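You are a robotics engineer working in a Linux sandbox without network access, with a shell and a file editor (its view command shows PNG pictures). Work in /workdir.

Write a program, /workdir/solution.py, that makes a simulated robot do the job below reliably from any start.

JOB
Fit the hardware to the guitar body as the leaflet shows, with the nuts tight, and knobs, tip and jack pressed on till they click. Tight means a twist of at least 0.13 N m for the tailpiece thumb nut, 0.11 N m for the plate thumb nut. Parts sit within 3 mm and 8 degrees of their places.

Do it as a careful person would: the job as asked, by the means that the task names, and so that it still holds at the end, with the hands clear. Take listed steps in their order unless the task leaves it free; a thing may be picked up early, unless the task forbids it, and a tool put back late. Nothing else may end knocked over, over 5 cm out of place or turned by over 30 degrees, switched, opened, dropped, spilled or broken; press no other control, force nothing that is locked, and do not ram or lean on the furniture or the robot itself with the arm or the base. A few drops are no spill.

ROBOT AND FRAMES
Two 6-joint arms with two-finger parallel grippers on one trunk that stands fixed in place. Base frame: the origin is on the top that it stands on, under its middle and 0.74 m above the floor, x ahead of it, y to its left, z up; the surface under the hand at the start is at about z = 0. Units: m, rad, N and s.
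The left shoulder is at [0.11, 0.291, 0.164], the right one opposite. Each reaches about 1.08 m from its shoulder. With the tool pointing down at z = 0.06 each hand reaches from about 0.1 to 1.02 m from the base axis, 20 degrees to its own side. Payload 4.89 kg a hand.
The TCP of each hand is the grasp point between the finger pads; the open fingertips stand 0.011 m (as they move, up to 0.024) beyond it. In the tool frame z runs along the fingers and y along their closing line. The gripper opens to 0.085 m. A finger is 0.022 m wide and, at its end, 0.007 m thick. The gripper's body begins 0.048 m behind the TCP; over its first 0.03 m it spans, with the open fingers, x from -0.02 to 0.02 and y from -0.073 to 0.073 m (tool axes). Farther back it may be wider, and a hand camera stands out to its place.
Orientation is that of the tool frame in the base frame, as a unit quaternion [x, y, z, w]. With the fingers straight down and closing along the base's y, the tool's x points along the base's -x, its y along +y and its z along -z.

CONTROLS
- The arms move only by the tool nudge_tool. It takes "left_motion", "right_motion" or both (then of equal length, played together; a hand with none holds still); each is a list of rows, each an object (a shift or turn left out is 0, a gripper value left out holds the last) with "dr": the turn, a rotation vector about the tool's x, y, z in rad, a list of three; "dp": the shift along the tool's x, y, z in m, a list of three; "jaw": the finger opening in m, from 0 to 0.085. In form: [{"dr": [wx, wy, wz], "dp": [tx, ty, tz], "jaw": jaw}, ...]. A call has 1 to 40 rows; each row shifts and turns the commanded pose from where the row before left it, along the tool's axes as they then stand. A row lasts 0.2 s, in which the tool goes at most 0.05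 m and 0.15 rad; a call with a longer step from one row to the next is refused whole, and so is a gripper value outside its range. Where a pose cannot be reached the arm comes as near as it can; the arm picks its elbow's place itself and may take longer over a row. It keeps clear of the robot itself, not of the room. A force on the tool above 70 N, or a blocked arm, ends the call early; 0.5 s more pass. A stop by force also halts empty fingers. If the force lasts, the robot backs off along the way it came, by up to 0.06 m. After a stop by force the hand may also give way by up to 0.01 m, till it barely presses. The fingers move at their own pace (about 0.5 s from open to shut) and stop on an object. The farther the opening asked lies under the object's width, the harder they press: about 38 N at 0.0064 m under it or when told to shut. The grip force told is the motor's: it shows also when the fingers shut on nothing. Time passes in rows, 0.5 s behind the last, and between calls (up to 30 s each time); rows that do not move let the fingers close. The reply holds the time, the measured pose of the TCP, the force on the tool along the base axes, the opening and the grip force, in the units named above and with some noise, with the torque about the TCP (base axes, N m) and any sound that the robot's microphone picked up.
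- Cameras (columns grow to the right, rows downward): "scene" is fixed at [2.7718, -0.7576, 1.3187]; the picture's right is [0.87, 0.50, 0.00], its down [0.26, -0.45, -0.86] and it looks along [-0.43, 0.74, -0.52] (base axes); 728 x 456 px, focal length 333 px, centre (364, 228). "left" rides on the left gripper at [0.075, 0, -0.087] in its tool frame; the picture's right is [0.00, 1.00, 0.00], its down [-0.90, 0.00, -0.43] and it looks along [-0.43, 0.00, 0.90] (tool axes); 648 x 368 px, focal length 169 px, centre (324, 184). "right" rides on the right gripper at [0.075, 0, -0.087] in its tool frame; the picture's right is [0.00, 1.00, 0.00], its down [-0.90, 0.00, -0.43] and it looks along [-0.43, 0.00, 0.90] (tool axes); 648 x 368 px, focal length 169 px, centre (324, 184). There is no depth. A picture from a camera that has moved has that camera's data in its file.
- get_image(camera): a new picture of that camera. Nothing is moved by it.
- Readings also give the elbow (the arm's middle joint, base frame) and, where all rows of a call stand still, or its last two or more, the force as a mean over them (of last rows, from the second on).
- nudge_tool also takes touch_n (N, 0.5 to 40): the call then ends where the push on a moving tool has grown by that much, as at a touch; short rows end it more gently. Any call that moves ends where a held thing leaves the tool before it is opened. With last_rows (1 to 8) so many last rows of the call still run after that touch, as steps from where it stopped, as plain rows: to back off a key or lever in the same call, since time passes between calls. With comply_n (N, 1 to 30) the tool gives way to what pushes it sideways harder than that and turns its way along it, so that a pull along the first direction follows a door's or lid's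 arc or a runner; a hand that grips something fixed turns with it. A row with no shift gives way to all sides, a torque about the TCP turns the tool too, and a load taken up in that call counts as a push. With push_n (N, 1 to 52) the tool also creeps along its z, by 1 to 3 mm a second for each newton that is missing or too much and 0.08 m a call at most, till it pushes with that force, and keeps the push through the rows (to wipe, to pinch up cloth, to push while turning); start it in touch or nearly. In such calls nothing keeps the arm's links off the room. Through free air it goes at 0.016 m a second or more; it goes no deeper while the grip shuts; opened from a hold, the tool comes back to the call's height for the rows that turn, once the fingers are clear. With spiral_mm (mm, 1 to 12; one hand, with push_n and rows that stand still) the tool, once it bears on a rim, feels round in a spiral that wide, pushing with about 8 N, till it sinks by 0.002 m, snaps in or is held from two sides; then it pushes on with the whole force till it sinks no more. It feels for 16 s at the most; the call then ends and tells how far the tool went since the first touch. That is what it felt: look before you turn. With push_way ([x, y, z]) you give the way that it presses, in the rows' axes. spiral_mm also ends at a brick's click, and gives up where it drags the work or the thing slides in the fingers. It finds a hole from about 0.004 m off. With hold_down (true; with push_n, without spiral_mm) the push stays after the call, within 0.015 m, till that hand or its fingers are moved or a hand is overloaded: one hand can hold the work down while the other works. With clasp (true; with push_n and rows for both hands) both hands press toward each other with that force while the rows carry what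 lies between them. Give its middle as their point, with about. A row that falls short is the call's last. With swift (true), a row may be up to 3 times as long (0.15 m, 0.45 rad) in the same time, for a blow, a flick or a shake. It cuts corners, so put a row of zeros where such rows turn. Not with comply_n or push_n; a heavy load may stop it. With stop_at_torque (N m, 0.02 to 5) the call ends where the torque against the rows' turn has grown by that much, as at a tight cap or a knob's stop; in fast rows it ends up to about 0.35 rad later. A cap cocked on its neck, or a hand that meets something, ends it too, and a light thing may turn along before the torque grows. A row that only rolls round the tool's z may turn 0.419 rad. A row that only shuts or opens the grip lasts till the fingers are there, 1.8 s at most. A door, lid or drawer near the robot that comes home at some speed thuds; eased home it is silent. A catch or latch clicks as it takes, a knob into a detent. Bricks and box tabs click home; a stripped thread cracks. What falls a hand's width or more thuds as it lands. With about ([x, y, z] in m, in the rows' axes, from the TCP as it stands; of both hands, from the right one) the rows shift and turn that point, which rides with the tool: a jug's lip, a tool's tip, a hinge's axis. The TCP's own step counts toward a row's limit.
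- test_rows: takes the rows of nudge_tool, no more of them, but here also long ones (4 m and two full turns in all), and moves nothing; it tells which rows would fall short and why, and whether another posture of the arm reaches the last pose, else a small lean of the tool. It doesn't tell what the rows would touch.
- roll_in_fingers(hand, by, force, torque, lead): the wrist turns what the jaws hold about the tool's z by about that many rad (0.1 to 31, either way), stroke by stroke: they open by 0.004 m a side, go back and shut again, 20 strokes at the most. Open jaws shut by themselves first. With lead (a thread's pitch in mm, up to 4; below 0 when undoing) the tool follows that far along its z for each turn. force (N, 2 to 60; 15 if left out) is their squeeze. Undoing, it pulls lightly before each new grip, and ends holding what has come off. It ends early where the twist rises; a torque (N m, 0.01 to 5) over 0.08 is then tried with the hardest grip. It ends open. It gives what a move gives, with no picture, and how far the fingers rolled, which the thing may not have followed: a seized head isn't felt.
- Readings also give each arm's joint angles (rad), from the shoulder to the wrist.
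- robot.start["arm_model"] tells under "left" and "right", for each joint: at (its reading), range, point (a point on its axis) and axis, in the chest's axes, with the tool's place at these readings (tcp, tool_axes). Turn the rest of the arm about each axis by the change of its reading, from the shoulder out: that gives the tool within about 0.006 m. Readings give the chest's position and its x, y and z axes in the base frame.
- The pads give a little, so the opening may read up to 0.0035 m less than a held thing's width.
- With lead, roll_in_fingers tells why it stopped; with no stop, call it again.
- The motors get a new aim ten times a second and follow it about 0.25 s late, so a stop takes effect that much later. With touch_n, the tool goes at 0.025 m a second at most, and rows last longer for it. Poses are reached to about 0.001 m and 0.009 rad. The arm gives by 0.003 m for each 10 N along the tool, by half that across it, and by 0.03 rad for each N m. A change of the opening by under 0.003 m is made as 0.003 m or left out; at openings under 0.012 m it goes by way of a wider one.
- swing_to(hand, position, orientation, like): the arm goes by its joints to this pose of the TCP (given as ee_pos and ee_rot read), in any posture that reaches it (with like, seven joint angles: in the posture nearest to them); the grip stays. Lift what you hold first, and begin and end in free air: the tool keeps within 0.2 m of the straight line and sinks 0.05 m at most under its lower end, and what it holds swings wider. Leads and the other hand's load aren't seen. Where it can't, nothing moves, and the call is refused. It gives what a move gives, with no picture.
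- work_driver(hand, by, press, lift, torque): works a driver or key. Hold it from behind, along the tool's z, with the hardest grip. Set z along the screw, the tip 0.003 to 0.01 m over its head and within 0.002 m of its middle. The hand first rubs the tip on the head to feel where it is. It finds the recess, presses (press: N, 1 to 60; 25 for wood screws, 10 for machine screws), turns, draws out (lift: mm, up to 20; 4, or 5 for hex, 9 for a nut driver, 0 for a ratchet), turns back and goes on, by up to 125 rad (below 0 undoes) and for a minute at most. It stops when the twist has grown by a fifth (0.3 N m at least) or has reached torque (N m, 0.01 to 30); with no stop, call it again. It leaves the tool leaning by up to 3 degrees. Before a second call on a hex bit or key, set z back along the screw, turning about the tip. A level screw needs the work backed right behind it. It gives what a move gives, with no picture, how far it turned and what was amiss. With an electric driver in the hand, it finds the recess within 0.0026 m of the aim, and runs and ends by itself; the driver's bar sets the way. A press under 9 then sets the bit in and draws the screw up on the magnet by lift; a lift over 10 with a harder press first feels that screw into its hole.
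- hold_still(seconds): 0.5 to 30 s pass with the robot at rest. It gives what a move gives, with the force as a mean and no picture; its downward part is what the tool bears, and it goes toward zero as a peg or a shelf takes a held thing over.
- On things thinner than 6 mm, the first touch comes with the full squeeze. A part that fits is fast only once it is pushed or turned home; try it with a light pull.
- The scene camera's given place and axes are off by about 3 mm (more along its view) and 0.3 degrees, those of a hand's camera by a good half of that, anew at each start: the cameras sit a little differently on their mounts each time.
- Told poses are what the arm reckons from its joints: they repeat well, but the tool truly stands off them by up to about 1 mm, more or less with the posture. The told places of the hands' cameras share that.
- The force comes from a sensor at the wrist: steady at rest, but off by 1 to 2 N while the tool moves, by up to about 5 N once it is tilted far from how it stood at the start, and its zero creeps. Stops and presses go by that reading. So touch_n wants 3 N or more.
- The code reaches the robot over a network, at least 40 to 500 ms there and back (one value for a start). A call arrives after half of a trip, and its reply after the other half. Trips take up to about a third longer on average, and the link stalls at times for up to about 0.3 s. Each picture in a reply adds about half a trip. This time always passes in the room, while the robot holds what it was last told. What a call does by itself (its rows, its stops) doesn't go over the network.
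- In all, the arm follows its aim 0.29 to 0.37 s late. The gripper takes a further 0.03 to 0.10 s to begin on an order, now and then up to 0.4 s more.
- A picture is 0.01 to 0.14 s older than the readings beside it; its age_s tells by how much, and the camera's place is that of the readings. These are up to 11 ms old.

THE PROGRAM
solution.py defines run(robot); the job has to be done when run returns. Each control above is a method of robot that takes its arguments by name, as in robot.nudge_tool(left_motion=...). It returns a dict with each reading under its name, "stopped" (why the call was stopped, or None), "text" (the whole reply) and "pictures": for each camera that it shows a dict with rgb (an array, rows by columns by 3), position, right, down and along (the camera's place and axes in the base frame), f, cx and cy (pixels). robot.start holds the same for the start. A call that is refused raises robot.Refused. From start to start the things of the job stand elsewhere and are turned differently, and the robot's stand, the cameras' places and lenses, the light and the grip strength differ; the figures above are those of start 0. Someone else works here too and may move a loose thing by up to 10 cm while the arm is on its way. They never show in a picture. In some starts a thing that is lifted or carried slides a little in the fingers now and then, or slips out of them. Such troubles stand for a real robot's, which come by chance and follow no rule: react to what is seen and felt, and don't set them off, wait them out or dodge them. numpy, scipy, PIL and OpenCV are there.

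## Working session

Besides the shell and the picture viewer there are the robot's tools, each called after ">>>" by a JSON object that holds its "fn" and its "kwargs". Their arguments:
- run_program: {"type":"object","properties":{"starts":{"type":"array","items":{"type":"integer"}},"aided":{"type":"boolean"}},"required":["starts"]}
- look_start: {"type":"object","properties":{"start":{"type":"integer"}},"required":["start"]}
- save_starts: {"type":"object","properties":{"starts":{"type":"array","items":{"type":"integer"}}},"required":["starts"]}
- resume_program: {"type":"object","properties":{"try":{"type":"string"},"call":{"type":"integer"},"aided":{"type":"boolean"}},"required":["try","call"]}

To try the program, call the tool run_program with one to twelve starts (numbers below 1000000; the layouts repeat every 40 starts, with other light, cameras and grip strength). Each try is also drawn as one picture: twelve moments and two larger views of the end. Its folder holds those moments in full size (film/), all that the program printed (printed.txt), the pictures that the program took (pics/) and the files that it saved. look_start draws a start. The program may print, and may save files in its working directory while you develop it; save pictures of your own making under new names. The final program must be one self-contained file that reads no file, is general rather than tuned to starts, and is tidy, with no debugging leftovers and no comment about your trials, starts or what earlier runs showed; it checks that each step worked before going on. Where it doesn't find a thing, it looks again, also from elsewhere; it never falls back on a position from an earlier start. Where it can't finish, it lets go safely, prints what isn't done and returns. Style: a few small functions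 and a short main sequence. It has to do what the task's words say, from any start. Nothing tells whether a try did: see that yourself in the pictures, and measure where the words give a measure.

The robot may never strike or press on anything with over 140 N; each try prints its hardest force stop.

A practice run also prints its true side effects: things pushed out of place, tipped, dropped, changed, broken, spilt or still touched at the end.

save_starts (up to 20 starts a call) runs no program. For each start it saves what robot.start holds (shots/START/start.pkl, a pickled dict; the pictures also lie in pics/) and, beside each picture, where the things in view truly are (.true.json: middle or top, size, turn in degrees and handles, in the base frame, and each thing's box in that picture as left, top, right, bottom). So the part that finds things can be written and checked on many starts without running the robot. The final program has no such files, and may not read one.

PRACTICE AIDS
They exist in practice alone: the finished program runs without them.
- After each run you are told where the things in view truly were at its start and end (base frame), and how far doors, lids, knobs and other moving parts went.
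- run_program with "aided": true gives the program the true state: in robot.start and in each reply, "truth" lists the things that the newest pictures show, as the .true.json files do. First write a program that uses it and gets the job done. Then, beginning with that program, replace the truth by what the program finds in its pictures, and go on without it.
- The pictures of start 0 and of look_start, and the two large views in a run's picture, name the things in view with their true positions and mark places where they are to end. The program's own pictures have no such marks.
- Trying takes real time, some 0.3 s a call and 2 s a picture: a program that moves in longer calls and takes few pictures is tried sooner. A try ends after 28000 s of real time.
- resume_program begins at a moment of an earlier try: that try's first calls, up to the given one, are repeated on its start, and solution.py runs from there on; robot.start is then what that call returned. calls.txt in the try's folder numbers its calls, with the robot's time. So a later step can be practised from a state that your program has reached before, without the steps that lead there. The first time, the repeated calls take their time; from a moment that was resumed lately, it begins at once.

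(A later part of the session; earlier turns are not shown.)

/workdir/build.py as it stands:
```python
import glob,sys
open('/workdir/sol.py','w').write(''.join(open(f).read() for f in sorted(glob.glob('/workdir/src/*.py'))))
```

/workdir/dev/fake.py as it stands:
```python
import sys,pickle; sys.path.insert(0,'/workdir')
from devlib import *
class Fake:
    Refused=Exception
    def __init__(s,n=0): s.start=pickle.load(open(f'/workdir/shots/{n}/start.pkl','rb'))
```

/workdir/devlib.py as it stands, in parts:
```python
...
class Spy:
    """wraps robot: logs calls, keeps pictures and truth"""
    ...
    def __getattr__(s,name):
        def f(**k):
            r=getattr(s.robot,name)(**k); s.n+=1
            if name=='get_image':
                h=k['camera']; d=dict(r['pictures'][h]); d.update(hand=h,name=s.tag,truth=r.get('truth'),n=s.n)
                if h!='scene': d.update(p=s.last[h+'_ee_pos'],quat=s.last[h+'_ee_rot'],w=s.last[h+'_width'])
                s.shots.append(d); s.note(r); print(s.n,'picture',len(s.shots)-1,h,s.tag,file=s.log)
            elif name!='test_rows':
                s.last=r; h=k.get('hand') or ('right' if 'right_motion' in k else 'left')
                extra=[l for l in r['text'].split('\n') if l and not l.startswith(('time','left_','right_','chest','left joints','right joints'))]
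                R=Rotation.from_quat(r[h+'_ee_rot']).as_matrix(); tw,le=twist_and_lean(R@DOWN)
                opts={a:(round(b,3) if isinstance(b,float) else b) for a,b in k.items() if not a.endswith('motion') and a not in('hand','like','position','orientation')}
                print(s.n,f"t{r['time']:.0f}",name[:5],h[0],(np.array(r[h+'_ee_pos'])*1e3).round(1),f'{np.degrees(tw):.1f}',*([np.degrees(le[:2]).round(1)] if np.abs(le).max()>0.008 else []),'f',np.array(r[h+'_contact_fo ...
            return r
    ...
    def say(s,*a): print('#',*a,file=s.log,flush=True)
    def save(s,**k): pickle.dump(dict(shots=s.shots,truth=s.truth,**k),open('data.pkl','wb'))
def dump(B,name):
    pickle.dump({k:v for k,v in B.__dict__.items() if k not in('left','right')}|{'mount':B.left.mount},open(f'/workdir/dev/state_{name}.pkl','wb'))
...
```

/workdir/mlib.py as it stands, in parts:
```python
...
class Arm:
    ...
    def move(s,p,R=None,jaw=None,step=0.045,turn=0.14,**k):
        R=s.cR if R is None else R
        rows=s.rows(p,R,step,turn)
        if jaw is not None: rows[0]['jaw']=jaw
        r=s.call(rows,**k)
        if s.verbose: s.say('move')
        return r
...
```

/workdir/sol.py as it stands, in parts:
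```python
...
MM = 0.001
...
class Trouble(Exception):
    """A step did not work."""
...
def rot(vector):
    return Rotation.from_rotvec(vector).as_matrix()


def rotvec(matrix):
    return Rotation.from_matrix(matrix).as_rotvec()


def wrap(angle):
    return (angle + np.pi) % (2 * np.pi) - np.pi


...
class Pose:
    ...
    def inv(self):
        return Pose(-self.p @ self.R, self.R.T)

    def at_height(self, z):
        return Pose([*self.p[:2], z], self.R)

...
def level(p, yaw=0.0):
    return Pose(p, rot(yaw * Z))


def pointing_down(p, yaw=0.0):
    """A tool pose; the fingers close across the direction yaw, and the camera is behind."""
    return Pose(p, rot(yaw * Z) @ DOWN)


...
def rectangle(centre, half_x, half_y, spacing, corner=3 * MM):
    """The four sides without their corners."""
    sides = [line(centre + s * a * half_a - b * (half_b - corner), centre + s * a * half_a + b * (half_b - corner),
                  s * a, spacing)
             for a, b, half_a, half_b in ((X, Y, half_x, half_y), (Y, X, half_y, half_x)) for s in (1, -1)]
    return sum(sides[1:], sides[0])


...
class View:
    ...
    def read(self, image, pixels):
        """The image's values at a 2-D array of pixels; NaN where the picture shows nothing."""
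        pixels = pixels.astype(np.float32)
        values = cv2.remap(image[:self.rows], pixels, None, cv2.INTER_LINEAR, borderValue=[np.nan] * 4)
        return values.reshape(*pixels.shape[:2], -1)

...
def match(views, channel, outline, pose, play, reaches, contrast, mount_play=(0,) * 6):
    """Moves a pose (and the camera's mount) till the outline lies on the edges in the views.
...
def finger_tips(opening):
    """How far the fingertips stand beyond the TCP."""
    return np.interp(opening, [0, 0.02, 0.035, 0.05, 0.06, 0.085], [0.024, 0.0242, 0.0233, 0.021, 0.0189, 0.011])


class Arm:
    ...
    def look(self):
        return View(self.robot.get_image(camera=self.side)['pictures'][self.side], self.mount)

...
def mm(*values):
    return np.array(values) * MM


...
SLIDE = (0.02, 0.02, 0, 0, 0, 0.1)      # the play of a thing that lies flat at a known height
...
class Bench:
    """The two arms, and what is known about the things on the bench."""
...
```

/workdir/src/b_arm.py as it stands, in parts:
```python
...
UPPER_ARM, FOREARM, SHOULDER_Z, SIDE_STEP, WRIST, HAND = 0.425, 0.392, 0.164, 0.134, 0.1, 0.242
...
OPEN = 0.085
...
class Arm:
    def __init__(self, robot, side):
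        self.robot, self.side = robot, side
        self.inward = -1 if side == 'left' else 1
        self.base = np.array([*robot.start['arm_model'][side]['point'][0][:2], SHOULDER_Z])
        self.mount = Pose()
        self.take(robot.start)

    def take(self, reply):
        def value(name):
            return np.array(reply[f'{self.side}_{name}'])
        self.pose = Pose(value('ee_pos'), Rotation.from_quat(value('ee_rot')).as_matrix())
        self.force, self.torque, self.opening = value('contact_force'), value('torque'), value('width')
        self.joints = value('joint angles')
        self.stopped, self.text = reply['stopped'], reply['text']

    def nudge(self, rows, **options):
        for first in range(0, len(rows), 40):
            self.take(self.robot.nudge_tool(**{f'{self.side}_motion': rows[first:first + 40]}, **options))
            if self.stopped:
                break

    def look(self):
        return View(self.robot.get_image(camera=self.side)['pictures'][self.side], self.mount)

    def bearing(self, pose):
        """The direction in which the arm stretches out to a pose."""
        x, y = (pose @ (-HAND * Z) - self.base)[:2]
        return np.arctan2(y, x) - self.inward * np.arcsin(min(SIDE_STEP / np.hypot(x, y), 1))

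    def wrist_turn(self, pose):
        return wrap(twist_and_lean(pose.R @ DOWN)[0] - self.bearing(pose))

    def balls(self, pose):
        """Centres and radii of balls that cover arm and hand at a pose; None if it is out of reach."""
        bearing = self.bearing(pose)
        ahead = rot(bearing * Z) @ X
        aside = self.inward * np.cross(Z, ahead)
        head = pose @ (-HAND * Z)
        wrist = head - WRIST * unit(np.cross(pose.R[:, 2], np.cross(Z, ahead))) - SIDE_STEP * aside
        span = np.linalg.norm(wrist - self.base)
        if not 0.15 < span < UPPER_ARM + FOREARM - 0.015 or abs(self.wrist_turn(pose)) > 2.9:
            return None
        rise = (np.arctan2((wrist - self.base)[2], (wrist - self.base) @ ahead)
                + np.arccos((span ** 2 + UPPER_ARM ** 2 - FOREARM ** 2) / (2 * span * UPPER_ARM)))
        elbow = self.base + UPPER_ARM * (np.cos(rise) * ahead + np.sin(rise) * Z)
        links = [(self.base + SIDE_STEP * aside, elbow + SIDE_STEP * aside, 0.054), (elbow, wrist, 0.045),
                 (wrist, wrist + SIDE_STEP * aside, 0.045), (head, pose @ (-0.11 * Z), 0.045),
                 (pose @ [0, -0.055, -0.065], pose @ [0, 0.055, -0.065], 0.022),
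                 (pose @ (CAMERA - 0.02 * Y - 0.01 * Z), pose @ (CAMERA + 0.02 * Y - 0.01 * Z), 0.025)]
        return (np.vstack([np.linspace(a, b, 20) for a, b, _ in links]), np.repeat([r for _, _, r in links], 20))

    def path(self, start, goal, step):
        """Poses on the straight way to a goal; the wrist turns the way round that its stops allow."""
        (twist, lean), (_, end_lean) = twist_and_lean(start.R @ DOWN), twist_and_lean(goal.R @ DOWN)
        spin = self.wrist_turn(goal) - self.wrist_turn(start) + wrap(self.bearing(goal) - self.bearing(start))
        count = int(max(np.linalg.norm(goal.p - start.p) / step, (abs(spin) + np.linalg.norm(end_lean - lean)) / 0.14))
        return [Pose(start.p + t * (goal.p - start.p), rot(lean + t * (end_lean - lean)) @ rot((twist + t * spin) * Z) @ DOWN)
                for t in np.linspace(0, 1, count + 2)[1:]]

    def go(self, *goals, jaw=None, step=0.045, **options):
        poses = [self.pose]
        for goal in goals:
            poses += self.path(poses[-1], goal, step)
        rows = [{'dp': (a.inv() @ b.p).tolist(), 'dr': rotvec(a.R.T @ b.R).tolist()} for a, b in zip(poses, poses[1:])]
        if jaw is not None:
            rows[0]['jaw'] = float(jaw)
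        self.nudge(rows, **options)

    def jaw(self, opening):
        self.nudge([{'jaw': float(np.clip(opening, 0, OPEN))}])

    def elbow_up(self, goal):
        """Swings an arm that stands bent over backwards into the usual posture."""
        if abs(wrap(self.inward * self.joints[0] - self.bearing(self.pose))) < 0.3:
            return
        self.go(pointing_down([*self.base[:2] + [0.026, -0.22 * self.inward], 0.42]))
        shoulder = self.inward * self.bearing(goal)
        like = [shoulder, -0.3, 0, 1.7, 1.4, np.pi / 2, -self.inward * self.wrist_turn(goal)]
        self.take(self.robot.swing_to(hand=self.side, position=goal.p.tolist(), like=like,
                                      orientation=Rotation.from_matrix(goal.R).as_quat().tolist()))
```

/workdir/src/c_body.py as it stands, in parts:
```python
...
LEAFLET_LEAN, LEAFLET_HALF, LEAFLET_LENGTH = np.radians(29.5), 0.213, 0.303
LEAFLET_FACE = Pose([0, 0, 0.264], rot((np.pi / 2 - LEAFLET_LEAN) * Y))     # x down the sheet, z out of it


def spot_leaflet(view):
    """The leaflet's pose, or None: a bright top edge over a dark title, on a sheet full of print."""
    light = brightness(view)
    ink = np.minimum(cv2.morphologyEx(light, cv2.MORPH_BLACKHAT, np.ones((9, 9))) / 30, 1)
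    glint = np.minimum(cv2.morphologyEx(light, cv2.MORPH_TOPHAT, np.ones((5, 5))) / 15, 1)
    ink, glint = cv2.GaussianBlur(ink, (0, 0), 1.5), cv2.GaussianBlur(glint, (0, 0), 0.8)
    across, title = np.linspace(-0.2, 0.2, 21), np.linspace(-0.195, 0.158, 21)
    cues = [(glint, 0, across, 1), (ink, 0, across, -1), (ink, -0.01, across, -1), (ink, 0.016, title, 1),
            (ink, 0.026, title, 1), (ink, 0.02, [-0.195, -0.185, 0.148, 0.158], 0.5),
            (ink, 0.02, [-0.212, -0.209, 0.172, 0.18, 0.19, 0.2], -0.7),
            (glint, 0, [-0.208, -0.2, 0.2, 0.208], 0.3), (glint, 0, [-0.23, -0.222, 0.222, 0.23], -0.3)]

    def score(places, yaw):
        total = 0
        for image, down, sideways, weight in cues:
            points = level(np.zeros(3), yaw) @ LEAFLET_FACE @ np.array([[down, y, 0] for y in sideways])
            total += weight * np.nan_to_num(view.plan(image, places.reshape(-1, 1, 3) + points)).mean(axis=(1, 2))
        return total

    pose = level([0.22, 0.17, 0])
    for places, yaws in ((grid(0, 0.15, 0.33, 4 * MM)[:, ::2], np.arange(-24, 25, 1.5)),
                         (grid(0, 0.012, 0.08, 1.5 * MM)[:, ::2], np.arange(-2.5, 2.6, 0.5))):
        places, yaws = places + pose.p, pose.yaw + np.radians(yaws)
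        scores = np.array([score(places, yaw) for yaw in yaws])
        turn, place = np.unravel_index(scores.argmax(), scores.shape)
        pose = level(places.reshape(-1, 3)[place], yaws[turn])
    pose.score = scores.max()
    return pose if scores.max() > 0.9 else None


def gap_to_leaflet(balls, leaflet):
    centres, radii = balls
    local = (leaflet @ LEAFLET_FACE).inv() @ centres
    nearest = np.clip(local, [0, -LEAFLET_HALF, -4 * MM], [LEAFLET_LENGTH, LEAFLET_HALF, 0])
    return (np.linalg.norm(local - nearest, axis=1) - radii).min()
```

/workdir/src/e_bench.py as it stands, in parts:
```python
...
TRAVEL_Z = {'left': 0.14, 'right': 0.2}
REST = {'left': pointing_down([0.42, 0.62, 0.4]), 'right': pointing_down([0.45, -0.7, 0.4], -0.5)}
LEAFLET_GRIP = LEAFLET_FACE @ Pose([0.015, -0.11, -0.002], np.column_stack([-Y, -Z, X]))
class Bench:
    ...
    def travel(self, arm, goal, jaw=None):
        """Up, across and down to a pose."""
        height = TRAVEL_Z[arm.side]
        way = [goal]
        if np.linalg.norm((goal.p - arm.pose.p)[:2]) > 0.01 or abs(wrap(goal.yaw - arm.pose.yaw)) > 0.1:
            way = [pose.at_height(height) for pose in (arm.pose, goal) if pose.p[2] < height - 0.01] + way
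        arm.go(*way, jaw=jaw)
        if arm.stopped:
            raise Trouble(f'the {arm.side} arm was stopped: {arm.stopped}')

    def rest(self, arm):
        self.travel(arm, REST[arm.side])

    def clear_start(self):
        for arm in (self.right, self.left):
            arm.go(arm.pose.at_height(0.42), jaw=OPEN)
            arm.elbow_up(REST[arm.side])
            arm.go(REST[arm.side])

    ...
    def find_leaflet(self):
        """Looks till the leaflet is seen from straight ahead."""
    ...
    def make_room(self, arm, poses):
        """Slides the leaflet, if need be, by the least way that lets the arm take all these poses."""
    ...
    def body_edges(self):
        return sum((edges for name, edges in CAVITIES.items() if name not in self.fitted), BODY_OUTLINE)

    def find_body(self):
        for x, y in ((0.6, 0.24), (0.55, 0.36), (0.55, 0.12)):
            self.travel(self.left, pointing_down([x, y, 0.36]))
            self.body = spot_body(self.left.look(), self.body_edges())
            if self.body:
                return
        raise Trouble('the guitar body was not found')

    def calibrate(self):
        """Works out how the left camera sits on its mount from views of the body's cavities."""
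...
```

View /workdir/dev/v.png

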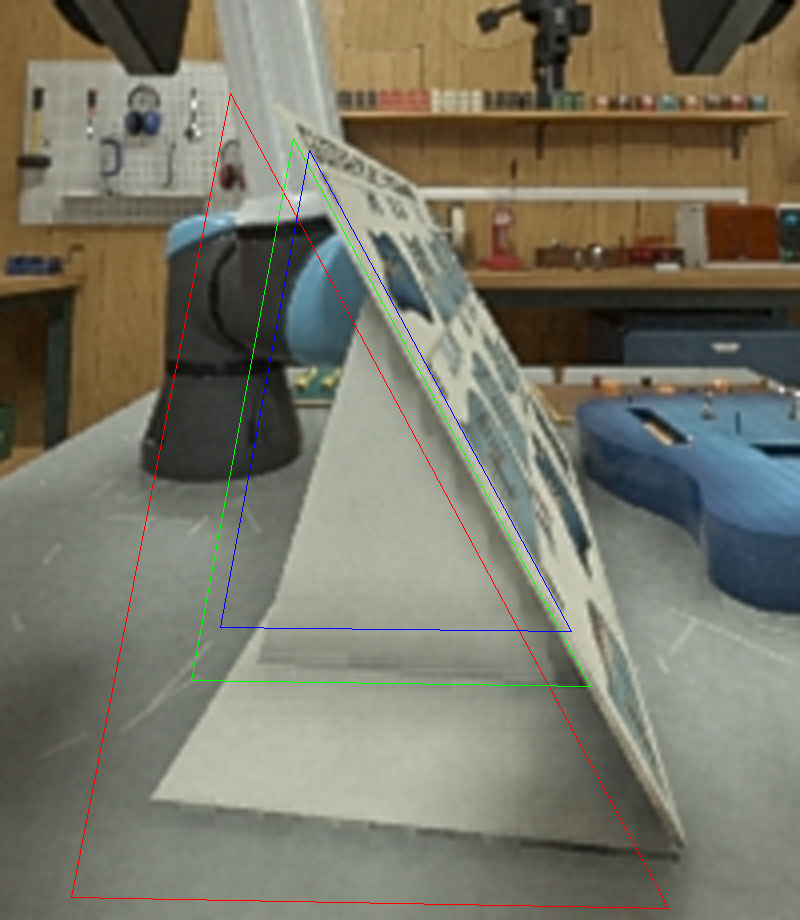

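```bash
cd /workdir
python3 - <<'E'
s=open('src/b_arm.py').read()
s=s.replace("""        self.mount = Pose()
        self.take(robot.start)

    def take(self, reply):
""","""        self.mount = Pose()
        self.take(robot.start)

    def take(self, reply, aim=None):
        \"\"\"Notes the readings. The arm lands a little off its aim, so the aim is reckoned as a running mean.\"\"\"
""")
s=s.replace("""        self.stopped, self.text = reply['stopped'], reply['text']

    def nudge(self, rows, **options):
        for first in range(0, len(rows), 40):
            self.take(self.robot.nudge_tool(**{f'{self.side}_motion': rows[first:first + 40]}, **options))
            if self.stopped:
                break
""","""        self.stopped, self.text = reply['stopped'], reply['text']
        self.arrived = aim is not None and not self.stopped and np.linalg.norm(self.pose.p - aim.p) < 2.5 * MM
        self.landings = min(self.landings + 1, 4) if self.arrived else 1
        aim = aim if self.arrived else self.pose
        self.aim = Pose(aim.p + (self.pose.p - aim.p) / self.landings,
                        rot(rotvec(self.pose.R @ aim.R.T) / self.landings) @ aim.R)

    def nudge(self, rows, aim=None, **options):
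        self.take(self.robot.nudge_tool(**{f'{self.side}_motion': rows}, **options), aim)
""")
s=s.replace("""        links = [(self.base + SIDE_STEP * aside, elbow""","""        links = [(self.base, self.base + 0.158 * aside, 0.06), (self.base + SIDE_STEP * aside, elbow""")
s=s.replace("""        poses = [self.pose]
        for goal in goals:
            poses += self.path(poses[-1], goal, step)
        rows = [{'dp': (a.inv() @ b.p).tolist(), 'dr': rotvec(a.R.T @ b.R).tolist()} for a, b in zip(poses, poses[1:])]
        if jaw is not None:
            rows[0]['jaw'] = float(jaw)
        self.nudge(rows, **options)

    def jaw(self, opening):
        self.nudge([{'jaw': float(np.clip(opening, 0, OPEN))}])
""","""        poses = [self.aim]
        for goal in goals:
            poses += self.path(poses[-1], goal, step)
        rows = [{'dp': (a.inv() @ b.p).tolist(), 'dr': rotvec(a.R.T @ b.R).tolist()} for a, b in zip(poses, poses[1:])]
        if jaw is not None:
            rows[0]['jaw'] = float(min(jaw, OPEN))
        for first in range(0, len(rows), 40):
            self.nudge(rows[first:first + 40], poses[:first + 41][-1], **options)
            if not self.arrived:
                break
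        if not self.arrived and not options:
            raise Trouble(f'the {self.side} arm did not get there ({self.stopped or "out of reach"})')

    def settle(self, goal):
        \"\"\"Bobs up and down till the tool stands squarely over a goal.\"\"\"
        self.go(goal, step=0.015)
        for slack in (0.25, 0.25, 0.25, 0.3, 0.3, 0.35, 0.35, 0.4):
            if np.linalg.norm((self.pose.p - goal.p)[:2]) < slack * MM:
                break
            self.go(goal + 4 * MM * Z, goal)

    def touch(self, z, force=5):
        \"\"\"Straight down to a height, unless something is felt before. Returns the way that was left.\"\"\"
        self.go(self.aim.at_height(z), step=1.5 * MM, touch_n=force)
        return self.pose.p[2] - z

    def jaw(self, opening):
        self.nudge([{'jaw': float(np.clip(opening, 0, OPEN))}], self.aim)
""")
s=s.replace("""        self.mount = Pose()
        self.take""","""        self.mount, self.landings = Pose(), 0
        self.take""")
open('src/b_arm.py','w').write(s)

s=open('src/c_body.py').read()
s=s.replace("    pose.score = scores.max()\n","")
i=s.index('def gap_to_leaflet')
s=s[:i]+'''def gap_to_leaflet(balls, leaflet):
    """The least gap between some balls and the sheet or the prop behind it."""
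    centres, radii = balls
    gaps = []
    for face, length, half in ((LEAFLET_FACE, LEAFLET_LENGTH, LEAFLET_HALF), (LEAFLET_PROP, 0.215, 0.115)):
        local = (leaflet @ face).inv() @ centres
        gaps.append(np.linalg.norm(local - np.clip(local, [0, -half, -4 * MM], [length, half, 0]), axis=1) - radii)
    return np.min(gaps)
'''
s=s.replace("""# x down the sheet, z out of it
""","""# x down the sheet, z out of it
LEAFLET_PROP = Pose([0.036, 0, 0.2], rot(np.radians(112) * Y))
""")
open('src/c_body.py','w').write(s)
E
python3 build.py; python3 - <<'E'
import sys; sys.path.insert(0,'/workdir/dev')
from fake import *
B=Bench(Fake(0)); L=B.left
print(LEAFLET_PROP@np.array([0.215,0,0]))
for lf in (level([0.2145,0.2165,0],-0.113),level([0.186,0.193,0],0),level([0.226,0.237,0],0),level([0.222,0.324,0],-0.17),level([0.186,0.3,0],0),level([0.186,0.0,0],0)):
  print([round(gap_to_leaflet(L.balls(pointing_down(p)),lf),3) for p in ([0.39,0.40,0.42],[0.42,0.62,0.4],[0.42,0.22,0.4],[0.5,0.45,0.45],[0.6,0.5,0.5],[0.6,0.24,0.36],[0.5,0.47,0.09],[0.55,0.45,0.14],[0.55,0.7,0.06],[0.4,0.8,0.06],[0.086,0.64,0.42])])
E
grep leaflet dev/summ.txt; cat runs/*/log.txt | grep -c xx; grep -n "bare guitar" dev/summ.txt | awk '{print $5,$6,$11}' | tr '\n' ';'
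```

```text
[-0.0445  0.      0.0007]
[np.float64(0.053), np.float64(0.0), np.float64(0.123), np.float64(0.051), np.float64(0.038), np.float64(0.099), np.float64(0.045), np.float64(0.052), np.float64(-0.009), np.float64(-0.015), np.float64(-0.04)]
[np.float64(0.022), np.float64(-0.035), np.float64(0.089), np.float64(0.019), np.float64(0.001), np.float64(0.064), np.float64(0.009), np.float64(0.016), np.float64(-0.048), np.float64(-0.054), np.float64(-0.029)]
[np.float64(0.059), np.float64(0.001), np.float64(0.119), np.float64(0.056), np.float64(0.041), np.float64(0.104), np.float64(0.049), np.float64(0.055), np.float64(-0.013), np.float64(-0.023), np.float64(-0.049)]
[np.float64(0.045), np.float64(-0.005), np.float64(0.119), np.float64(0.043), np.float64(0.032), np.float64(0.091), np.float64(0.037), np.float64(0.045), np.float64(-0.013), np.float64(-0.021), np.float64(-0.039)]
[np.float64(0.022), np.float64(-0.036), np.float64(0.073), np.float64(0.019), np.float64(0.001), np.float64(0.064), np.float64(0.009), np.float64(0.016), np.float64(-0.048), np.float64(-0.058), np.float64(-0.053)]
[np.float64(0.062), np.float64(0.053), np.float64(0.126), np.float64(0.06), np.float64(0.052), np.float64(0.085), np.float64(0.054), np.float64(0.055), np.float64(0.05), np.float64(0.08), np.float64(0.124)]
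    guitar leaflet [0.287, 0.314, 0.133] [0.42, 0.193, 0.265] 88.0 0 
    guitar leaflet [0.267, 0.319, 0.133] [0.42, 0.193, 0.265] 91.0 0 
    guitar leaflet [0.289, 0.248, 0.133] [0.42, 0.193, 0.265] 101.0 0 
    guitar leaflet [0.288, 0.261, 0.133] [0.42, 0.193, 0.265] 95.0 0 
0
[0.562, 0.27, 90.0;[0.602, 0.179, 91.0;[0.557, 0.274, 91.0;[0.618, 0.225, 91.0;[0.639, 0.228, 89.0;[0.568, 0.32, 90.0;[0.631, 0.218, 88.0;[0.562, 0.268, 90.0;[0.628, 0.227, 91.0;[0.602, 0.225, 89.0;[0.628, 0.221, 93.0;[0.627, 0.224, 90.0;[0.609, 0.267, 90.0;[0.574, 0.223, 89.0;[0.622, 0.228, 89.0;[0.579, 0.278, 89.0;[0.574, 0.222, 88.0;[0.623, 0.219, 88.0;[0.568, 0.17, 90.0;[0.62, 0.223, 89.0;[0.579, 0.276, 90.0;[0.618, 0.17, 90.0;[0.571, 0.326, 92.0;[0.555, 0.269, 91.0;[0.568, 0.22, 90.0;[0.597, 0.178, 90.0;[0.632, 0.217, 91.0;[0.607, 0.231, 90.0;[0.618, 0.17, 90.0;[0.618, 0.22, 90.0;[0.568, 0.171, 93.0;[0.553, 0.27, 91.0;[0.619, 0.269, 92.0;[0.587, 0.27, 89.0;[0.579, 0.324, 90.0;[0.617, 0.327, 91.0;[0.569, 0.277, 91.0;
```

```bash
cd /workdir; python3 - <<'E'
s=open('src/e_bench.py').read()
s=s.replace("REST = {'left': pointing_down([0.42, 0.62, 0.4]),","REST = {'left': pointing_down([0.47, 0.44, 0.62]),")
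s=s.replace("""        arm.go(*way, jaw=jaw)
        if arm.stopped:
            raise Trouble(f'the {arm.side} arm was stopped: {arm.stopped}')
""","""        arm.go(*way, jaw=jaw)
""")
open('src/e_bench.py','w').write(s)
s=open('devlib.py').read()
s=s.replace("*(['tq',np.array(r[h+'_torque'])] if np.abs(r[h+'_torque']).max()>0.25 else [])","*(['tq',np.array(r[h+'_torque'])] if np.abs(r[h+'_torque']).max()>0.25 or name!='nudge_tool' else [])")
s=s.replace("if not e.startswith('stops so far') and e!=r['stopped']]","if not e.startswith(('stops so far','stopped in row'))]")
open('devlib.py','w').write(s)
E
python3 build.py
cat > dev/aid.py <<'E'
import sys; sys.path.insert(0,'/workdir')
from devlib import *
import traceback
class T:
    def __init__(s,robot):
        s.S=Spy(robot); s.B=Bench(s.S); s.L,s.R=s.B.left,s.B.right
    def truth(s,name,side=None):
        l=[t for t in s.S.truth[name] if abs(t['centre'][1]-s.B.body.p[1])>0.24]
        t=l[0]; s.S.truth[name]=[x for x in s.S.truth[name] if x is not t]; return t
    def grasp(s,arm,p,yaw,w,tip,gap=14):
        g=pointing_down(np.array(p)+(tip*MM+finger_tips(w*MM))*Z,yaw)
        s.B.travel(arm,g+0.035*Z,jaw=(w+gap)*MM); arm.settle(g+0.003*Z); arm.touch(g.p[2]); arm.jaw(0); return g
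    def pose(s,p,yaw,w,tip): return pointing_down(np.array(p)+(tip*MM+finger_tips(w*MM))*Z,yaw)
    def release(s,arm,w,gap=10): arm.jaw((w+gap)*MM); arm.go(arm.aim+0.04*Z)
    def insert(s,g,entry,off=(0,0,0)):
        L=s.L; g=g+mm(*off)
        s.B.travel(L,g+(entry*MM+0.025)*Z); L.settle(g+(entry*MM+0.002)*Z); e=((L.pose.p-g.p)*1e3).round(2)[:2]
        left=L.touch(g.p[2]-0.002)-0.002; s.S.say('err',e,'left',round(left*1e3,2))
        if left>entry*MM-0.0015:
            L.nudge([{}]*3,push_n=10,spiral_mm=3); s.S.say('after spiral',((L.pose.p-g.p)*1e3).round(2))
        elif left>0.0007:
            left=L.touch(g.p[2]-0.002,10)-0.002; s.S.say('again left',round(left*1e3,2))
    def feel(s,u,v,h,w=0,yaw=0):
        L=s.L; g=pointing_down(s.B.body@mm(u,v,h)+finger_tips(w*MM)*Z,s.B.body.yaw-np.pi/2+yaw)
        s.B.travel(L,g+0.012*Z,jaw=w*MM); L.go(g+0.004*Z); left=L.touch(g.p[2]-0.01)-0.01; s.S.say('height at',u,v,round(h+left*1e3,2)); L.go(L.aim+0.02*Z)
    def over(s,p,h=0.06,yaw=0,tag=''):
        s.S.tag=tag; s.B.travel(s.L,pointing_down(np.array(p)+h*Z,yaw)@Pose([-0.075,0,0]),jaw=OPEN); return s.L.look()
    def refit(s):
        B=s.B; v=s.over(B.body@mm(40,20,0),0.09,B.body.yaw-np.pi/2,'refit'); old=B.body
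        B.body,share,_=match([v],blueness,B.body_edges(),B.body,SLIDE,(5,3,2,2),12); s.S.say('body moved',((B.body.p-old.p)*1e3).round(2)[:2],round(np.degrees(B.body.yaw-old.yaw),2),round(share,2))
    def long_part(s,name,l,w,h,tip,seat,entry):
        S,B,L,R=s.S,s.B,s.L,s.R
        t=s.truth(name); S.say('=====',name); B.rest(L)
        yaw=np.radians(t['yaw']+90); yaw=(yaw+np.pi/4)%np.pi-np.pi/4
        s.grasp(R,[*t['centre'][:2],t['foot_top_z'][0]],yaw,w,tip)
        stage=B.body@Pose(mm(-75,88,0)); g=s.pose(stage.p,stage.yaw,w,tip)
        B.travel(R,g+0.03*Z); R.go(g+0.003*Z); R.touch(g.p[2]-0.003); s.release(R,w); B.travel(R,pointing_down([0.5,-0.3,0.2],0.5))
        s.refit()
        v=s.over(stage.p,0.06,stage.yaw-np.pi/2,'stage '+name)
        pose,share,_=match([v],blueness,-rectangle(h*MM*Z,l*MM/2,w*MM/2,3*MM),stage,SLIDE,(6,4,2,2),10)
        S.say('stage fit',((B.body.inv()@pose.p)*1e3).round(2),round(np.degrees(pose.yaw-B.body.yaw),2),round(share,2))
        s.grasp(L,pose.p,pose.yaw,w,tip); off=pose.inv()@L.pose.p; S.say('grip offset',(off*1e3).round(2),'w',L.opening)
        target=B.body@level(mm(*seat),-np.pi/2)
        s.insert(pointing_down(target@[off[0],0,off[2]],target.yaw),entry); s.release(L,w); B.fitted.append(name)
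    def round_pick(s,name,w,tip,yaw=0.):
        S,B,L=s.S,s.B,s.L; t=s.truth(name); S.say('=====',name,t['centre'],t['tilt']); s.refit()
        p=np.array([*t['centre'][:2],t['foot_top_z'][0]])
        B.make_room(L,[s.pose(p,a,w,tip) for a in (yaw,yaw+np.pi/2)])
        s.grasp(L,p,yaw+np.pi/2,w,tip,8); a=L.pose; L.jaw((w+8)*MM)
        L.go(pointing_down(L.aim.p,yaw)); L.jaw(0); d=L.pose.R[:,0]; off=(a.p-L.pose.p)@d; S.say('w',L.opening,'off',round(off*1e3,2))
        return np.array([off,0,0]),L.pose.p[2]-p[2]
    def round_part(s,name,w,tip,seat,entry,yaw,off=(0,0,0),pick_yaw=0.):
        o,dz=s.round_pick(name,w,tip,pick_yaw)
        g=pointing_down(s.B.body@mm(*seat)+dz*Z,s.B.body.yaw+yaw)@Pose(-o); s.insert(g,entry,off); return g
def guard(f):
    def run(robot):
        t=T(robot)
        try: f(t,t.S,t.B,t.L,t.R)
        except Trouble as e: print('TROUBLE',e)
        except Exception as e: print(traceback.format_exc()[-600:])
        finally: t.S.save()
    return run
E
cat > solution.py <<'E'
import sys; sys.path.insert(0,'/workdir/dev')
from aid import *
@guard
def run(t,S,B,L,R):
    B.clear_start(); B.find_leaflet(); B.find_body(); S.say('calib',B.calibrate(),B.body.p,B.leaflet.p,B.leaflet.yaw)
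    t.long_part('cream pickup',86,35,28,19,(-86,0,-15.6),15.6); t.feel(-86,0,12.4)
    t.long_part('black pickup',86,35,28,19,(0,0,-15.6),15.6); t.feel(0,0,12.4)
    t.long_part('pickup ring',101,50,8,1.5,(0,0,0),12.4); t.feel(0,0,8,39)
    t.long_part('pickup ring',101,50,8,1.5,(-86,0,0),12.4); t.feel(-86,0,8,39)
    for v in (37,-37):
        t.round_part('bridge collar',15,1.5,(46,v,0),21,0); t.release(L,15); t.feel(46,v,8,7,np.pi/2)
    t.long_part('tailpiece',106,18,13,4,(95,0,2),23); t.feel(95,0,15)
    t.long_part('guitar bridge',92,14,14,4,(46,0,8),13); t.feel(46,0,22)
    t.refit(); dump(B,'b'); pickle.dump(S.truth,open('/workdir/dev/truth_b.pkl','wb'))
E
```

```text
(no output)
```

>>> {"fn": "run_program", "kwargs": {"starts": [160], "aided": true}}

```text
start 160: the program ran to its end; ended at 89 s after 48 calls; force stops 0; side effects: none; picture: runs/020_start160/film.png
truly, at the start (base frame, m): bare guitar body middle [0.562, 0.27, 0.034], turned 90.0 degrees; cream pickup middle [0.733, -0.029, 0.023], turned 180.0 degrees; pickup ring middle [0.535, -0.037, 0.013], turned 179.0 degrees; black pickup middle [0.623, -0.038, 0.023], turned 179.0 degrees; pickup ring middle [0.449, -0.035, 0.013], turned 179.0 degrees; guitar bridge middle [0.718, -0.131, 0.016], turned -102.0 degrees; tailpiece middle [0.529, -0.118, 0.016], turned -84.0 degrees; control plate middle [0.57, 0.558, 0.024], turned -180.0 degrees; tailpiece thumb nut middle [0.704, 0.591, 0.015], turned 14.0 degrees; tailpiece thumb nut middle [0.725, 0.633, 0.015], turned 3.0 degrees; barrel jack middle [0.444, 0.713, 0.02], turned 175.0 degrees; plate thumb nut middle [0.597, 0.622, 0.014], turned 90.0 degrees; plate thumb nut middle [0.563, 0.696, 0.014],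 turned -145.0 degrees; guitar knob middle [0.558, 0.607, 0.018], turned 62.0 degrees; guitar knob middle [0.641, 0.64, 0.018], turned 74.0 degrees; guitar knob middle [0.496, 0.634, 0.018], turned -9.0 degrees
truly, at the end (base frame, m): bare guitar body middle [0.562, 0.27, 0.034], turned 90.0 degrees; cream pickup middle [0.472, 0.223, 0.058], turned 179.0 degrees; pickup ring middle [0.535, -0.037, 0.013], turned 179.0 degrees; black pickup middle [0.623, -0.038, 0.023], turned 179.0 degrees; pickup ring middle [0.449, -0.035, 0.013], turned 179.0 degrees; guitar bridge middle [0.718, -0.131, 0.016], turned -102.0 degrees; tailpiece middle [0.529, -0.118, 0.016], turned -84.0 degrees; control plate middle [0.57, 0.558, 0.024], turned -180.0 degrees; bridge collar middle [0.689, 0.65, 0.013], turned -84.0 degrees; bridge collar middle [0.723, 0.697, 0.013], turned -172.0 degrees; tailpiece thumb nut middle [0.704, 0.591, 0.015], turned 14.0 degrees; tailpiece thumb nut middle [0.725, 0.633, 0.015], turned 3.0 degrees; plate thumb nut middle [0.597, 0.622, 0.014], turned 90.0 degrees; plate thumb nut middle [0.563, 0.696, 0.014], turned -145.0 degrees; guitar knob middle [0.558, 0.607, 0.018], turned 62.0 degrees; guitar knob middle [0.641, 0.64, 0.018], turned 74.0 degrees
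TROUBLE the left arm did not get there (stopped in row 4 (left hand): the held thing left the tool; the commanded pose is now the measured one)
```

```bash
cd /workdir; tail -24 runs/020_start160/log.txt | cut -c1-200
```

```text
28 t55 nudge r [733.1 -28.3  54.3] 90.1 f [-1.   0.2 -1.1] w49.2 g0   
29 t56 nudge r [733.  -29.1  54.2] 90.1 f [-0.7  0.3 -0.1] w49.2 g0   
30 t57 nudge r [733.2 -29.1  51.5] 90.1 f [-0.2 -0.3 -0.5] w49.2 g0 {'touch_n': 5}  
31 t59 nudge r [733.1 -29.1  51.7] 90.1 f [-0.6 -0.2 -0.3] w35.2 g31   
32 t63 nudge r [475.1 222.2 115.6] 90.1 f [-0.4 -0.6 -1.7] w34.8 g30   
33 t64 nudge r [474.8 222.2  89.4] 89.6 f [ 0.8  0.5 -0.4] w34.8 g31   
34 t65 nudge r [474.7 222.2  89.4] 89.6 f [-0.1 -0.5  0.1] w34.8 g31 {'touch_n': 5} TOUCH r3 
35 t66 nudge r [474.7 222.2  89.3] 89.6 f [-0.1 -0.6 -0.3] w45.2 g0   
36 t68 nudge r [474.4 222.  128.7] 89.6 f [ 0.1  0.1 -0.7] w45.2 g0   
37 t71 nudge r [ 501.4 -300.4  199.3] 28.8 f [-0.3  0.1  0. ] w45.2 g0   
38 t75 nudge l [618.2 334.2 133.2] -0.1 f [ 0.5  0.  -0.1] w85.2 g0   
39 picture 8 left refit
# body moved [-0.14 -0.  ] 0.01 0.93
40 t77 nudge l [549.4 219.9 104.1] -0.1 f [ 0.3 -0.3  0.2] w85.2 g0   
41 picture 9 left stage cream pickup
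# stage fit [-72.66  87.26   0.  ] -0.43 0.81
42 t81 nudge l [476.3 222.9 121. ] 89.8 f [-0.1 -0.4  0.5] w49.2 g0   
43 t82 nudge l [475.9 223.2  88.6] 89.2 f [ 0.3 -0.2  0.3] w49.2 g0   
44 t83 nudge l [474.9 223.   88.5] 89.4 f [0.3 0.1 0.6] w49.2 g0   
45 t85 nudge l [475.  223.7  89.1] 89.4 f [-0.3  0.   0. ] w49.2 g0   
46 t86 nudge l [475.7 223.8  85.9] 89.4 f [ 0.1  0.2 -0.4] w49.2 g0 {'touch_n': 5}  
47 t88 nudge l [475.6 223.8  85.9] 89.5 f [ 0.1 -0.4  0.1] w34.8 g31   
# grip offset [ 0.01 -0.45 42.4 ] w 0.0348
48 t89 nudge l [486.7 222.1 140.4] 78.8 f [ 0.  -0.6 -0.7] w0.0 g25  stopped in row 4 (left hand): the held thing left the tool; the commanded pose is now the measured one 
```

```bash
cd /workdir; python3 - <<'E'
s=open('src/b_arm.py').read()
i=s.index("    def elbow_up")
s=s[:i]+'''    def elbow_up(self):
        """Swings an arm that stands bent over backwards into the usual posture."""
        if abs(wrap(self.inward * self.joints[0] - self.bearing(self.pose))) < 0.3:
            return
        self.go(pointing_down(self.base + [0.026, -0.22 * self.inward, 0.26]))
        for ahead, out, up in ((0.36, 0, 0.26), (0.3, 0, 0.3), (0.25, -0.05, 0.3), (0.36, 0.05, 0.3), (0.36, 0.2, 0.24)):
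            goal = pointing_down(self.base + [ahead, -out * self.inward, up])
            like = [self.inward * self.bearing(goal), -0.3, 0, 1.7, 1.4, np.pi / 2, -self.inward * self.wrist_turn(goal)]
            try:
                return self.take(self.robot.swing_to(hand=self.side, position=goal.p.tolist(), like=like,
                                                     orientation=Rotation.from_matrix(goal.R).as_quat().tolist()))
            except self.robot.Refused:
                continue
        raise Trouble(f'the {self.side} arm could not be unfolded')
'''
open('src/b_arm.py','w').write(s)
s=open('src/e_bench.py').read()
s=s.replace("arm.elbow_up(REST[arm.side])","arm.elbow_up()")
open('src/e_bench.py','w').write(s)
s=open('dev/aid.py').read()
s=s.replace("""        s.refit()
        v=s.over(stage.p,0.06""","""        for k in range(3):
            try: return s.from_stage(name,l,w,h,tip,seat,entry,stage)
            except Trouble as e:
                S.say('TROUBLE',e)
                if 'left the tool' not in str(e): raise
    def from_stage(s,name,l,w,h,tip,seat,entry,stage):
        S,B,L,R=s.S,s.B,s.L,s.R
        s.refit()
        v=s.over(stage.p,0.06""")
open('dev/aid.py','w').write(s)
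E
python3 build.py; sed -i "s/dump(B,'b'); pickle.dump(S.truth,open('\/workdir\/dev\/truth_b.pkl','wb'))/S.state={k:v for k,v in B.__dict__.items() if k not in('left','right')}|{'mount':B.left.mount}; pickle.dump((S.state,S.truth),open('state.pkl','wb'))/" solution.py; tail -2 solution.py
```

```text
    t.long_part('guitar bridge',92,14,14,4,(46,0,8),13); t.feel(46,0,22)
    t.refit(); S.state={k:v for k,v in B.__dict__.items() if k not in('left','right')}|{'mount':B.left.mount}; pickle.dump((S.state,S.truth),open('state.pkl','wb'))
```

>>> {"fn": "run_program", "kwargs": {"starts": [0,80], "aided": true}}

```text
start 0: the program ran to its end; ended at 106 s after 55 calls; force stops 0; side effects: none; picture: runs/021_start0/film.png
truly, at the start (base frame, m): bare guitar body middle [0.562, 0.27, 0.034], turned 90.0 degrees; cream pickup middle [0.733, -0.029, 0.023], turned 180.0 degrees; pickup ring middle [0.535, -0.037, 0.013], turned 179.0 degrees; black pickup middle [0.623, -0.038, 0.023], turned 179.0 degrees; pickup ring middle [0.449, -0.035, 0.013], turned 179.0 degrees; guitar bridge middle [0.718, -0.131, 0.016], turned -102.0 degrees; tailpiece middle [0.529, -0.118, 0.016], turned -84.0 degrees; control plate middle [0.57, 0.558, 0.024], turned -180.0 degrees; tailpiece thumb nut middle [0.704, 0.591, 0.015], turned 14.0 degrees; tailpiece thumb nut middle [0.725, 0.633, 0.015], turned 3.0 degrees; barrel jack middle [0.444, 0.713, 0.02], turned 175.0 degrees; plate thumb nut middle [0.597, 0.622, 0.014], turned 90.0 degrees; plate thumb nut middle [0.563, 0.696, 0.014], turned -145.0 degrees; guitar knob middle [0.558, 0.607, 0.018], turned 62.0 degrees; guitar knob middle [0.641, 0.64, 0.018], turned 74.0 degrees; guitar knob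 middle [0.496, 0.634, 0.018], turned -9.0 degrees
truly, at the end (base frame, m): bare guitar body middle [0.562, 0.27, 0.034], turned 90.0 degrees; cream pickup middle [0.562, 0.208, 0.042], turned 90.0 degrees; pickup ring middle [0.535, -0.037, 0.013], turned 179.0 degrees; black pickup middle [0.623, -0.038, 0.023], turned 179.0 degrees; pickup ring middle [0.449, -0.035, 0.013], turned 179.0 degrees; guitar bridge middle [0.718, -0.131, 0.016], turned -102.0 degrees; tailpiece middle [0.529, -0.118, 0.016], turned -84.0 degrees; control plate middle [0.57, 0.558, 0.024], turned -180.0 degrees; bridge collar middle [0.689, 0.65, 0.013], turned -84.0 degrees; bridge collar middle [0.723, 0.697, 0.013], turned -172.0 degrees; tailpiece thumb nut middle [0.704, 0.591, 0.015], turned 14.0 degrees; tailpiece thumb nut middle [0.725, 0.633, 0.015], turned 3.0 degrees; plate thumb nut middle [0.597, 0.622, 0.014], turned 90.0 degrees; plate thumb nut middle [0.563, 0.696, 0.014], turned -145.0 degrees; guitar knob middle [0.558, 0.607, 0.018], turned 62.0 degrees; guitar knob middle [0.641, 0.64, 0.018], turned 74.0 degrees
TROUBLE the left arm did not get there (out of reach)

start 80: the program ran to its end; ended at 70 s after 33 calls; force stops 0; side effects: none; picture: runs/021_start80/film.png
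truly, at the start (base frame, m): bare guitar body middle [0.562, 0.27, 0.034], turned 90.0 degrees; cream pickup middle [0.733, -0.029, 0.023], turned 180.0 degrees; pickup ring middle [0.535, -0.037, 0.013], turned 179.0 degrees; black pickup middle [0.623, -0.038, 0.023], turned 179.0 degrees; pickup ring middle [0.449, -0.035, 0.013], turned 179.0 degrees; guitar bridge middle [0.718, -0.131, 0.016], turned -102.0 degrees; tailpiece middle [0.529, -0.118, 0.016], turned -84.0 degrees; control plate middle [0.57, 0.558, 0.024], turned -180.0 degrees; bridge collar middle [0.689, 0.65, 0.013], turned -84.0 degrees; bridge collar middle [0.723, 0.697, 0.013], turned -172.0 degrees; tailpiece thumb nut middle [0.704, 0.591, 0.015], turned 14.0 degrees; tailpiece thumb nut middle [0.725, 0.633, 0.015], turned 3.0 degrees; barrel jack middle [0.444, 0.713, 0.02], turned 175.0 degrees; plate thumb nut middle [0.597, 0.622, 0.014], turned 90.0 degrees; plate thumb nut middle [0.563, 0.696, 0.014], turned -145.0 degrees; guitar knob middle [0.558, 0.607, 0.018], turned 62.0 degrees
truly, at the end (base frame, m): bare guitar body middle [0.562, 0.27, 0.034], turned 90.0 degrees; cream pickup middle [0.475, 0.222, 0.058], turned -180.0 degrees; pickup ring middle [0.535, -0.037, 0.013], turned 179.0 degrees; black pickup middle [0.623, -0.038, 0.023], turned 179.0 degrees; pickup ring middle [0.449, -0.035, 0.013], turned 179.0 degrees; guitar bridge middle [0.718, -0.131, 0.016], turned -102.0 degrees; tailpiece middle [0.529, -0.118, 0.016], turned -84.0 degrees; control plate middle [0.57, 0.558, 0.024], turned -180.0 degrees; bridge collar middle [0.689, 0.65, 0.013], turned -84.0 degrees; bridge collar middle [0.723, 0.697, 0.013], turned -172.0 degrees; tailpiece thumb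 nut middle [0.725, 0.633, 0.015], turned 3.0 degrees; plate thumb nut middle [0.597, 0.622, 0.014], turned 90.0 degrees; plate thumb nut middle [0.563, 0.696, 0.014], turned -145.0 degrees; guitar knob middle [0.558, 0.607, 0.018], turned 62.0 degrees; guitar knob middle [0.641, 0.64, 0.018], turned 74.0 degrees; guitar knob middle [0.496, 0.634, 0.018], turned -9.0 degrees
TROUBLE the right arm did not get there (out of reach)
```

```bash
cd /workdir; tail -14 runs/021_start0/log.txt | cut -c1-200; head -8 runs/021_start80/log.txt | cut -c1-200;  tail -4 runs/021_start80/log.txt | cut -c1-200
```

```text
45 t88 nudge l [560.6 208.3 110.5] 0.2 f [-0.8  0.1 -1.8] w34.9 g38   
46 t89 nudge l [560.  208.1  87.5] 0.2 f [-0.5  0.4 -1.8] w34.9 g38   
47 t90 nudge l [560.4 207.6  87.8] 0.2 f [-0.7  0.5 -2.4] w34.9 g38   
48 t94 nudge l [560.6 208.   69.7] 0.2 f [-0.9  0.1 -0.2] w34.9 g38 {'touch_n': 5} TOUCH r14 
# err [0.06 0.23] left -0.1
49 t95 nudge l [560.6 208.   69.7] 0.2 f [-0.7  0.3 -0.6] w45.2 g0   
50 t96 nudge l [560.1 207.2 109.9] 0.2 f [-0.1 -0.2 -1. ] w45.2 g0   
51 t98 nudge l [560.1 207.2  91.8] -0.3 f [-0.1 -0.1 -0.3] w0.0 g29   
52 t99 nudge l [560.5 207.1  83.9] -0.3 f [-0.4  0.1 -0.5] w0.0 g29   
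53 t101 nudge l [560.1 207.3  79.9] -0.3 f [-0.8  0.1  0.6] w0.0 g28 {'touch_n': 5} TOUCH r6 
# height at -86 0 12.4
54 t102 nudge l [560.1 207.3 100.1] -0.3 f [-0.3  0.1 -0.9] w0.0 g29   
# ===== black pickup
55 t106 nudge l [470.5 436.9 620.7] 0.2 f [-0.7  0.2 -1.4] w0.0 g29   
1 t1 nudge r [467.2  89.1 420. ] 0.0 f [ 0.   0.1 -0.5] w85.2 g0   
2 t6 nudge r [ 449.4 -700.9  400.2] -28.5 f [ 0.3  0.  -0.2] w85.2 g0   
3 t7 nudge l [ 90.  769.4 419.6] 0.1 f [ 0.1 -0.1  0.4] w85.2 g0   
4 t9 nudge l [ 85.6 640.2 424.1] 0.0 f [ 0.4 -0.2  0.4] w85.2 g0   
5 t13 swing l [420.3 420.1 424.1] -0.1 f [ 0.1 -0.3 -0.5] tq [0.02 0.02 0.  ] w85.2 g0   
6 t15 nudge l [469.1 439.2 619.5] -0.1 f [ 0.  -0.6  0.9] w85.2 g0   
7 t18 nudge l [420.1 219.6 399. ] 0.2 [ 0.3 17.2] f [0.2 0.5 0.2] w85.2 g0   
8 picture 0 left 
30 t64 nudge r [475.5 222.3  86.1] 89.9 f [-0.1 -0.4  1.1] w34.8 g38 {'touch_n': 5} TOUCH r4 
31 t65 nudge r [475.5 222.2  86.1] 90.0 f [ 0.  -0.1  0.2] w45.2 g0   
32 t66 nudge r [475.3 222.4 126. ] 90.0 f [-0.2 -0.4  0.2] w45.2 g0   
33 t70 nudge r [ 497.1 -300.   200.8] 28.6 f [ 0.1  0.3 -0.3] w45.2 g0   
```

```bash
cd /workdir; python3 - <<'E'
s=open('src/b_arm.py').read()
i=s.index("        self.arrived = aim is not None"); j=s.index("    def nudge")
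s=s[:i]+'''        way = np.linalg.norm(aim.p - self.aim.p) if aim else 0
        self.arrived = aim and not self.stopped and np.linalg.norm(self.pose.p - aim.p) < 2.5 * MM + 0.015 * way
        self.trust = 1 - 1 / (1.05 + self.trust + (way / 0.06) ** 2) if self.arrived else 1
        aim = aim or self.pose
        self.aim = Pose(aim.p + self.trust * (self.pose.p - aim.p), rot(self.trust * rotvec(self.pose.R @ aim.R.T)) @ aim.R)

'''+s[j:]
s=s.replace("self.mount, self.landings = Pose(), 0","self.mount = Pose()")
open('src/b_arm.py','w').write(s)
E
python3 build.py
```

```text
(no output)
```

>>> {"fn": "run_program", "kwargs": {"starts": [0], "aided": true}}

```text
start 0: the program ran to its end; ended at 535 s after 292 calls; force stops 0; side effects: none; picture: runs/022_start0/film.png
truly, at the start (base frame, m): bare guitar body middle [0.562, 0.27, 0.034], turned 90.0 degrees; cream pickup middle [0.733, -0.029, 0.023], turned 180.0 degrees; pickup ring middle [0.535, -0.037, 0.013], turned 179.0 degrees; black pickup middle [0.623, -0.038, 0.023], turned 179.0 degrees; pickup ring middle [0.449, -0.035, 0.013], turned 179.0 degrees; guitar bridge middle [0.718, -0.131, 0.016], turned -102.0 degrees; tailpiece middle [0.529, -0.118, 0.016], turned -84.0 degrees; control plate middle [0.57, 0.558, 0.024], turned -180.0 degrees; tailpiece thumb nut middle [0.704, 0.591, 0.015], turned 14.0 degrees; tailpiece thumb nut middle [0.725, 0.633, 0.015], turned 3.0 degrees; barrel jack middle [0.444, 0.713, 0.02], turned 175.0 degrees; plate thumb nut middle [0.597, 0.622, 0.014], turned 90.0 degrees; plate thumb nut middle [0.563, 0.696, 0.014], turned -145.0 degrees; guitar knob middle [0.558, 0.607, 0.018], turned 62.0 degrees; guitar knob middle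 [0.641, 0.64, 0.018], turned 74.0 degrees; guitar knob middle [0.496, 0.634, 0.018], turned -9.0 degrees
truly, at the end (base frame, m): bare guitar body middle [0.562, 0.27, 0.034], turned 90.0 degrees; cream pickup middle [0.562, 0.208, 0.042], turned 90.0 degrees; pickup ring middle [0.561, 0.293, 0.048], turned 90.0 degrees; black pickup middle [0.561, 0.294, 0.042], turned 90.0 degrees; pickup ring middle [0.561, 0.208, 0.048], turned 90.0 degrees; guitar bridge middle [0.562, 0.34, 0.056], turned -90.0 degrees; tailpiece middle [0.562, 0.39, 0.053], turned -90.0 degrees; control plate middle [0.57, 0.558, 0.024], turned 180.0 degrees; bridge collar middle [0.723, 0.697, 0.013], turned -172.0 degrees; tailpiece thumb nut middle [0.704, 0.591, 0.015], turned 14.0 degrees; tailpiece thumb nut middle [0.725, 0.633, 0.015], turned 3.0 degrees; plate thumb nut middle [0.597, 0.622, 0.014], turned 90.0 degrees; plate thumb nut middle [0.563, 0.696, 0.014], turned -145.0 degrees; guitar knob middle [0.558, 0.607, 0.018], turned 62.0 degrees; guitar knob middle [0.641, 0.64, 0.018], turned 74.0 degrees; guitar knob middle [0.496, 0.634, 0.018], turned -9.0 degrees
```

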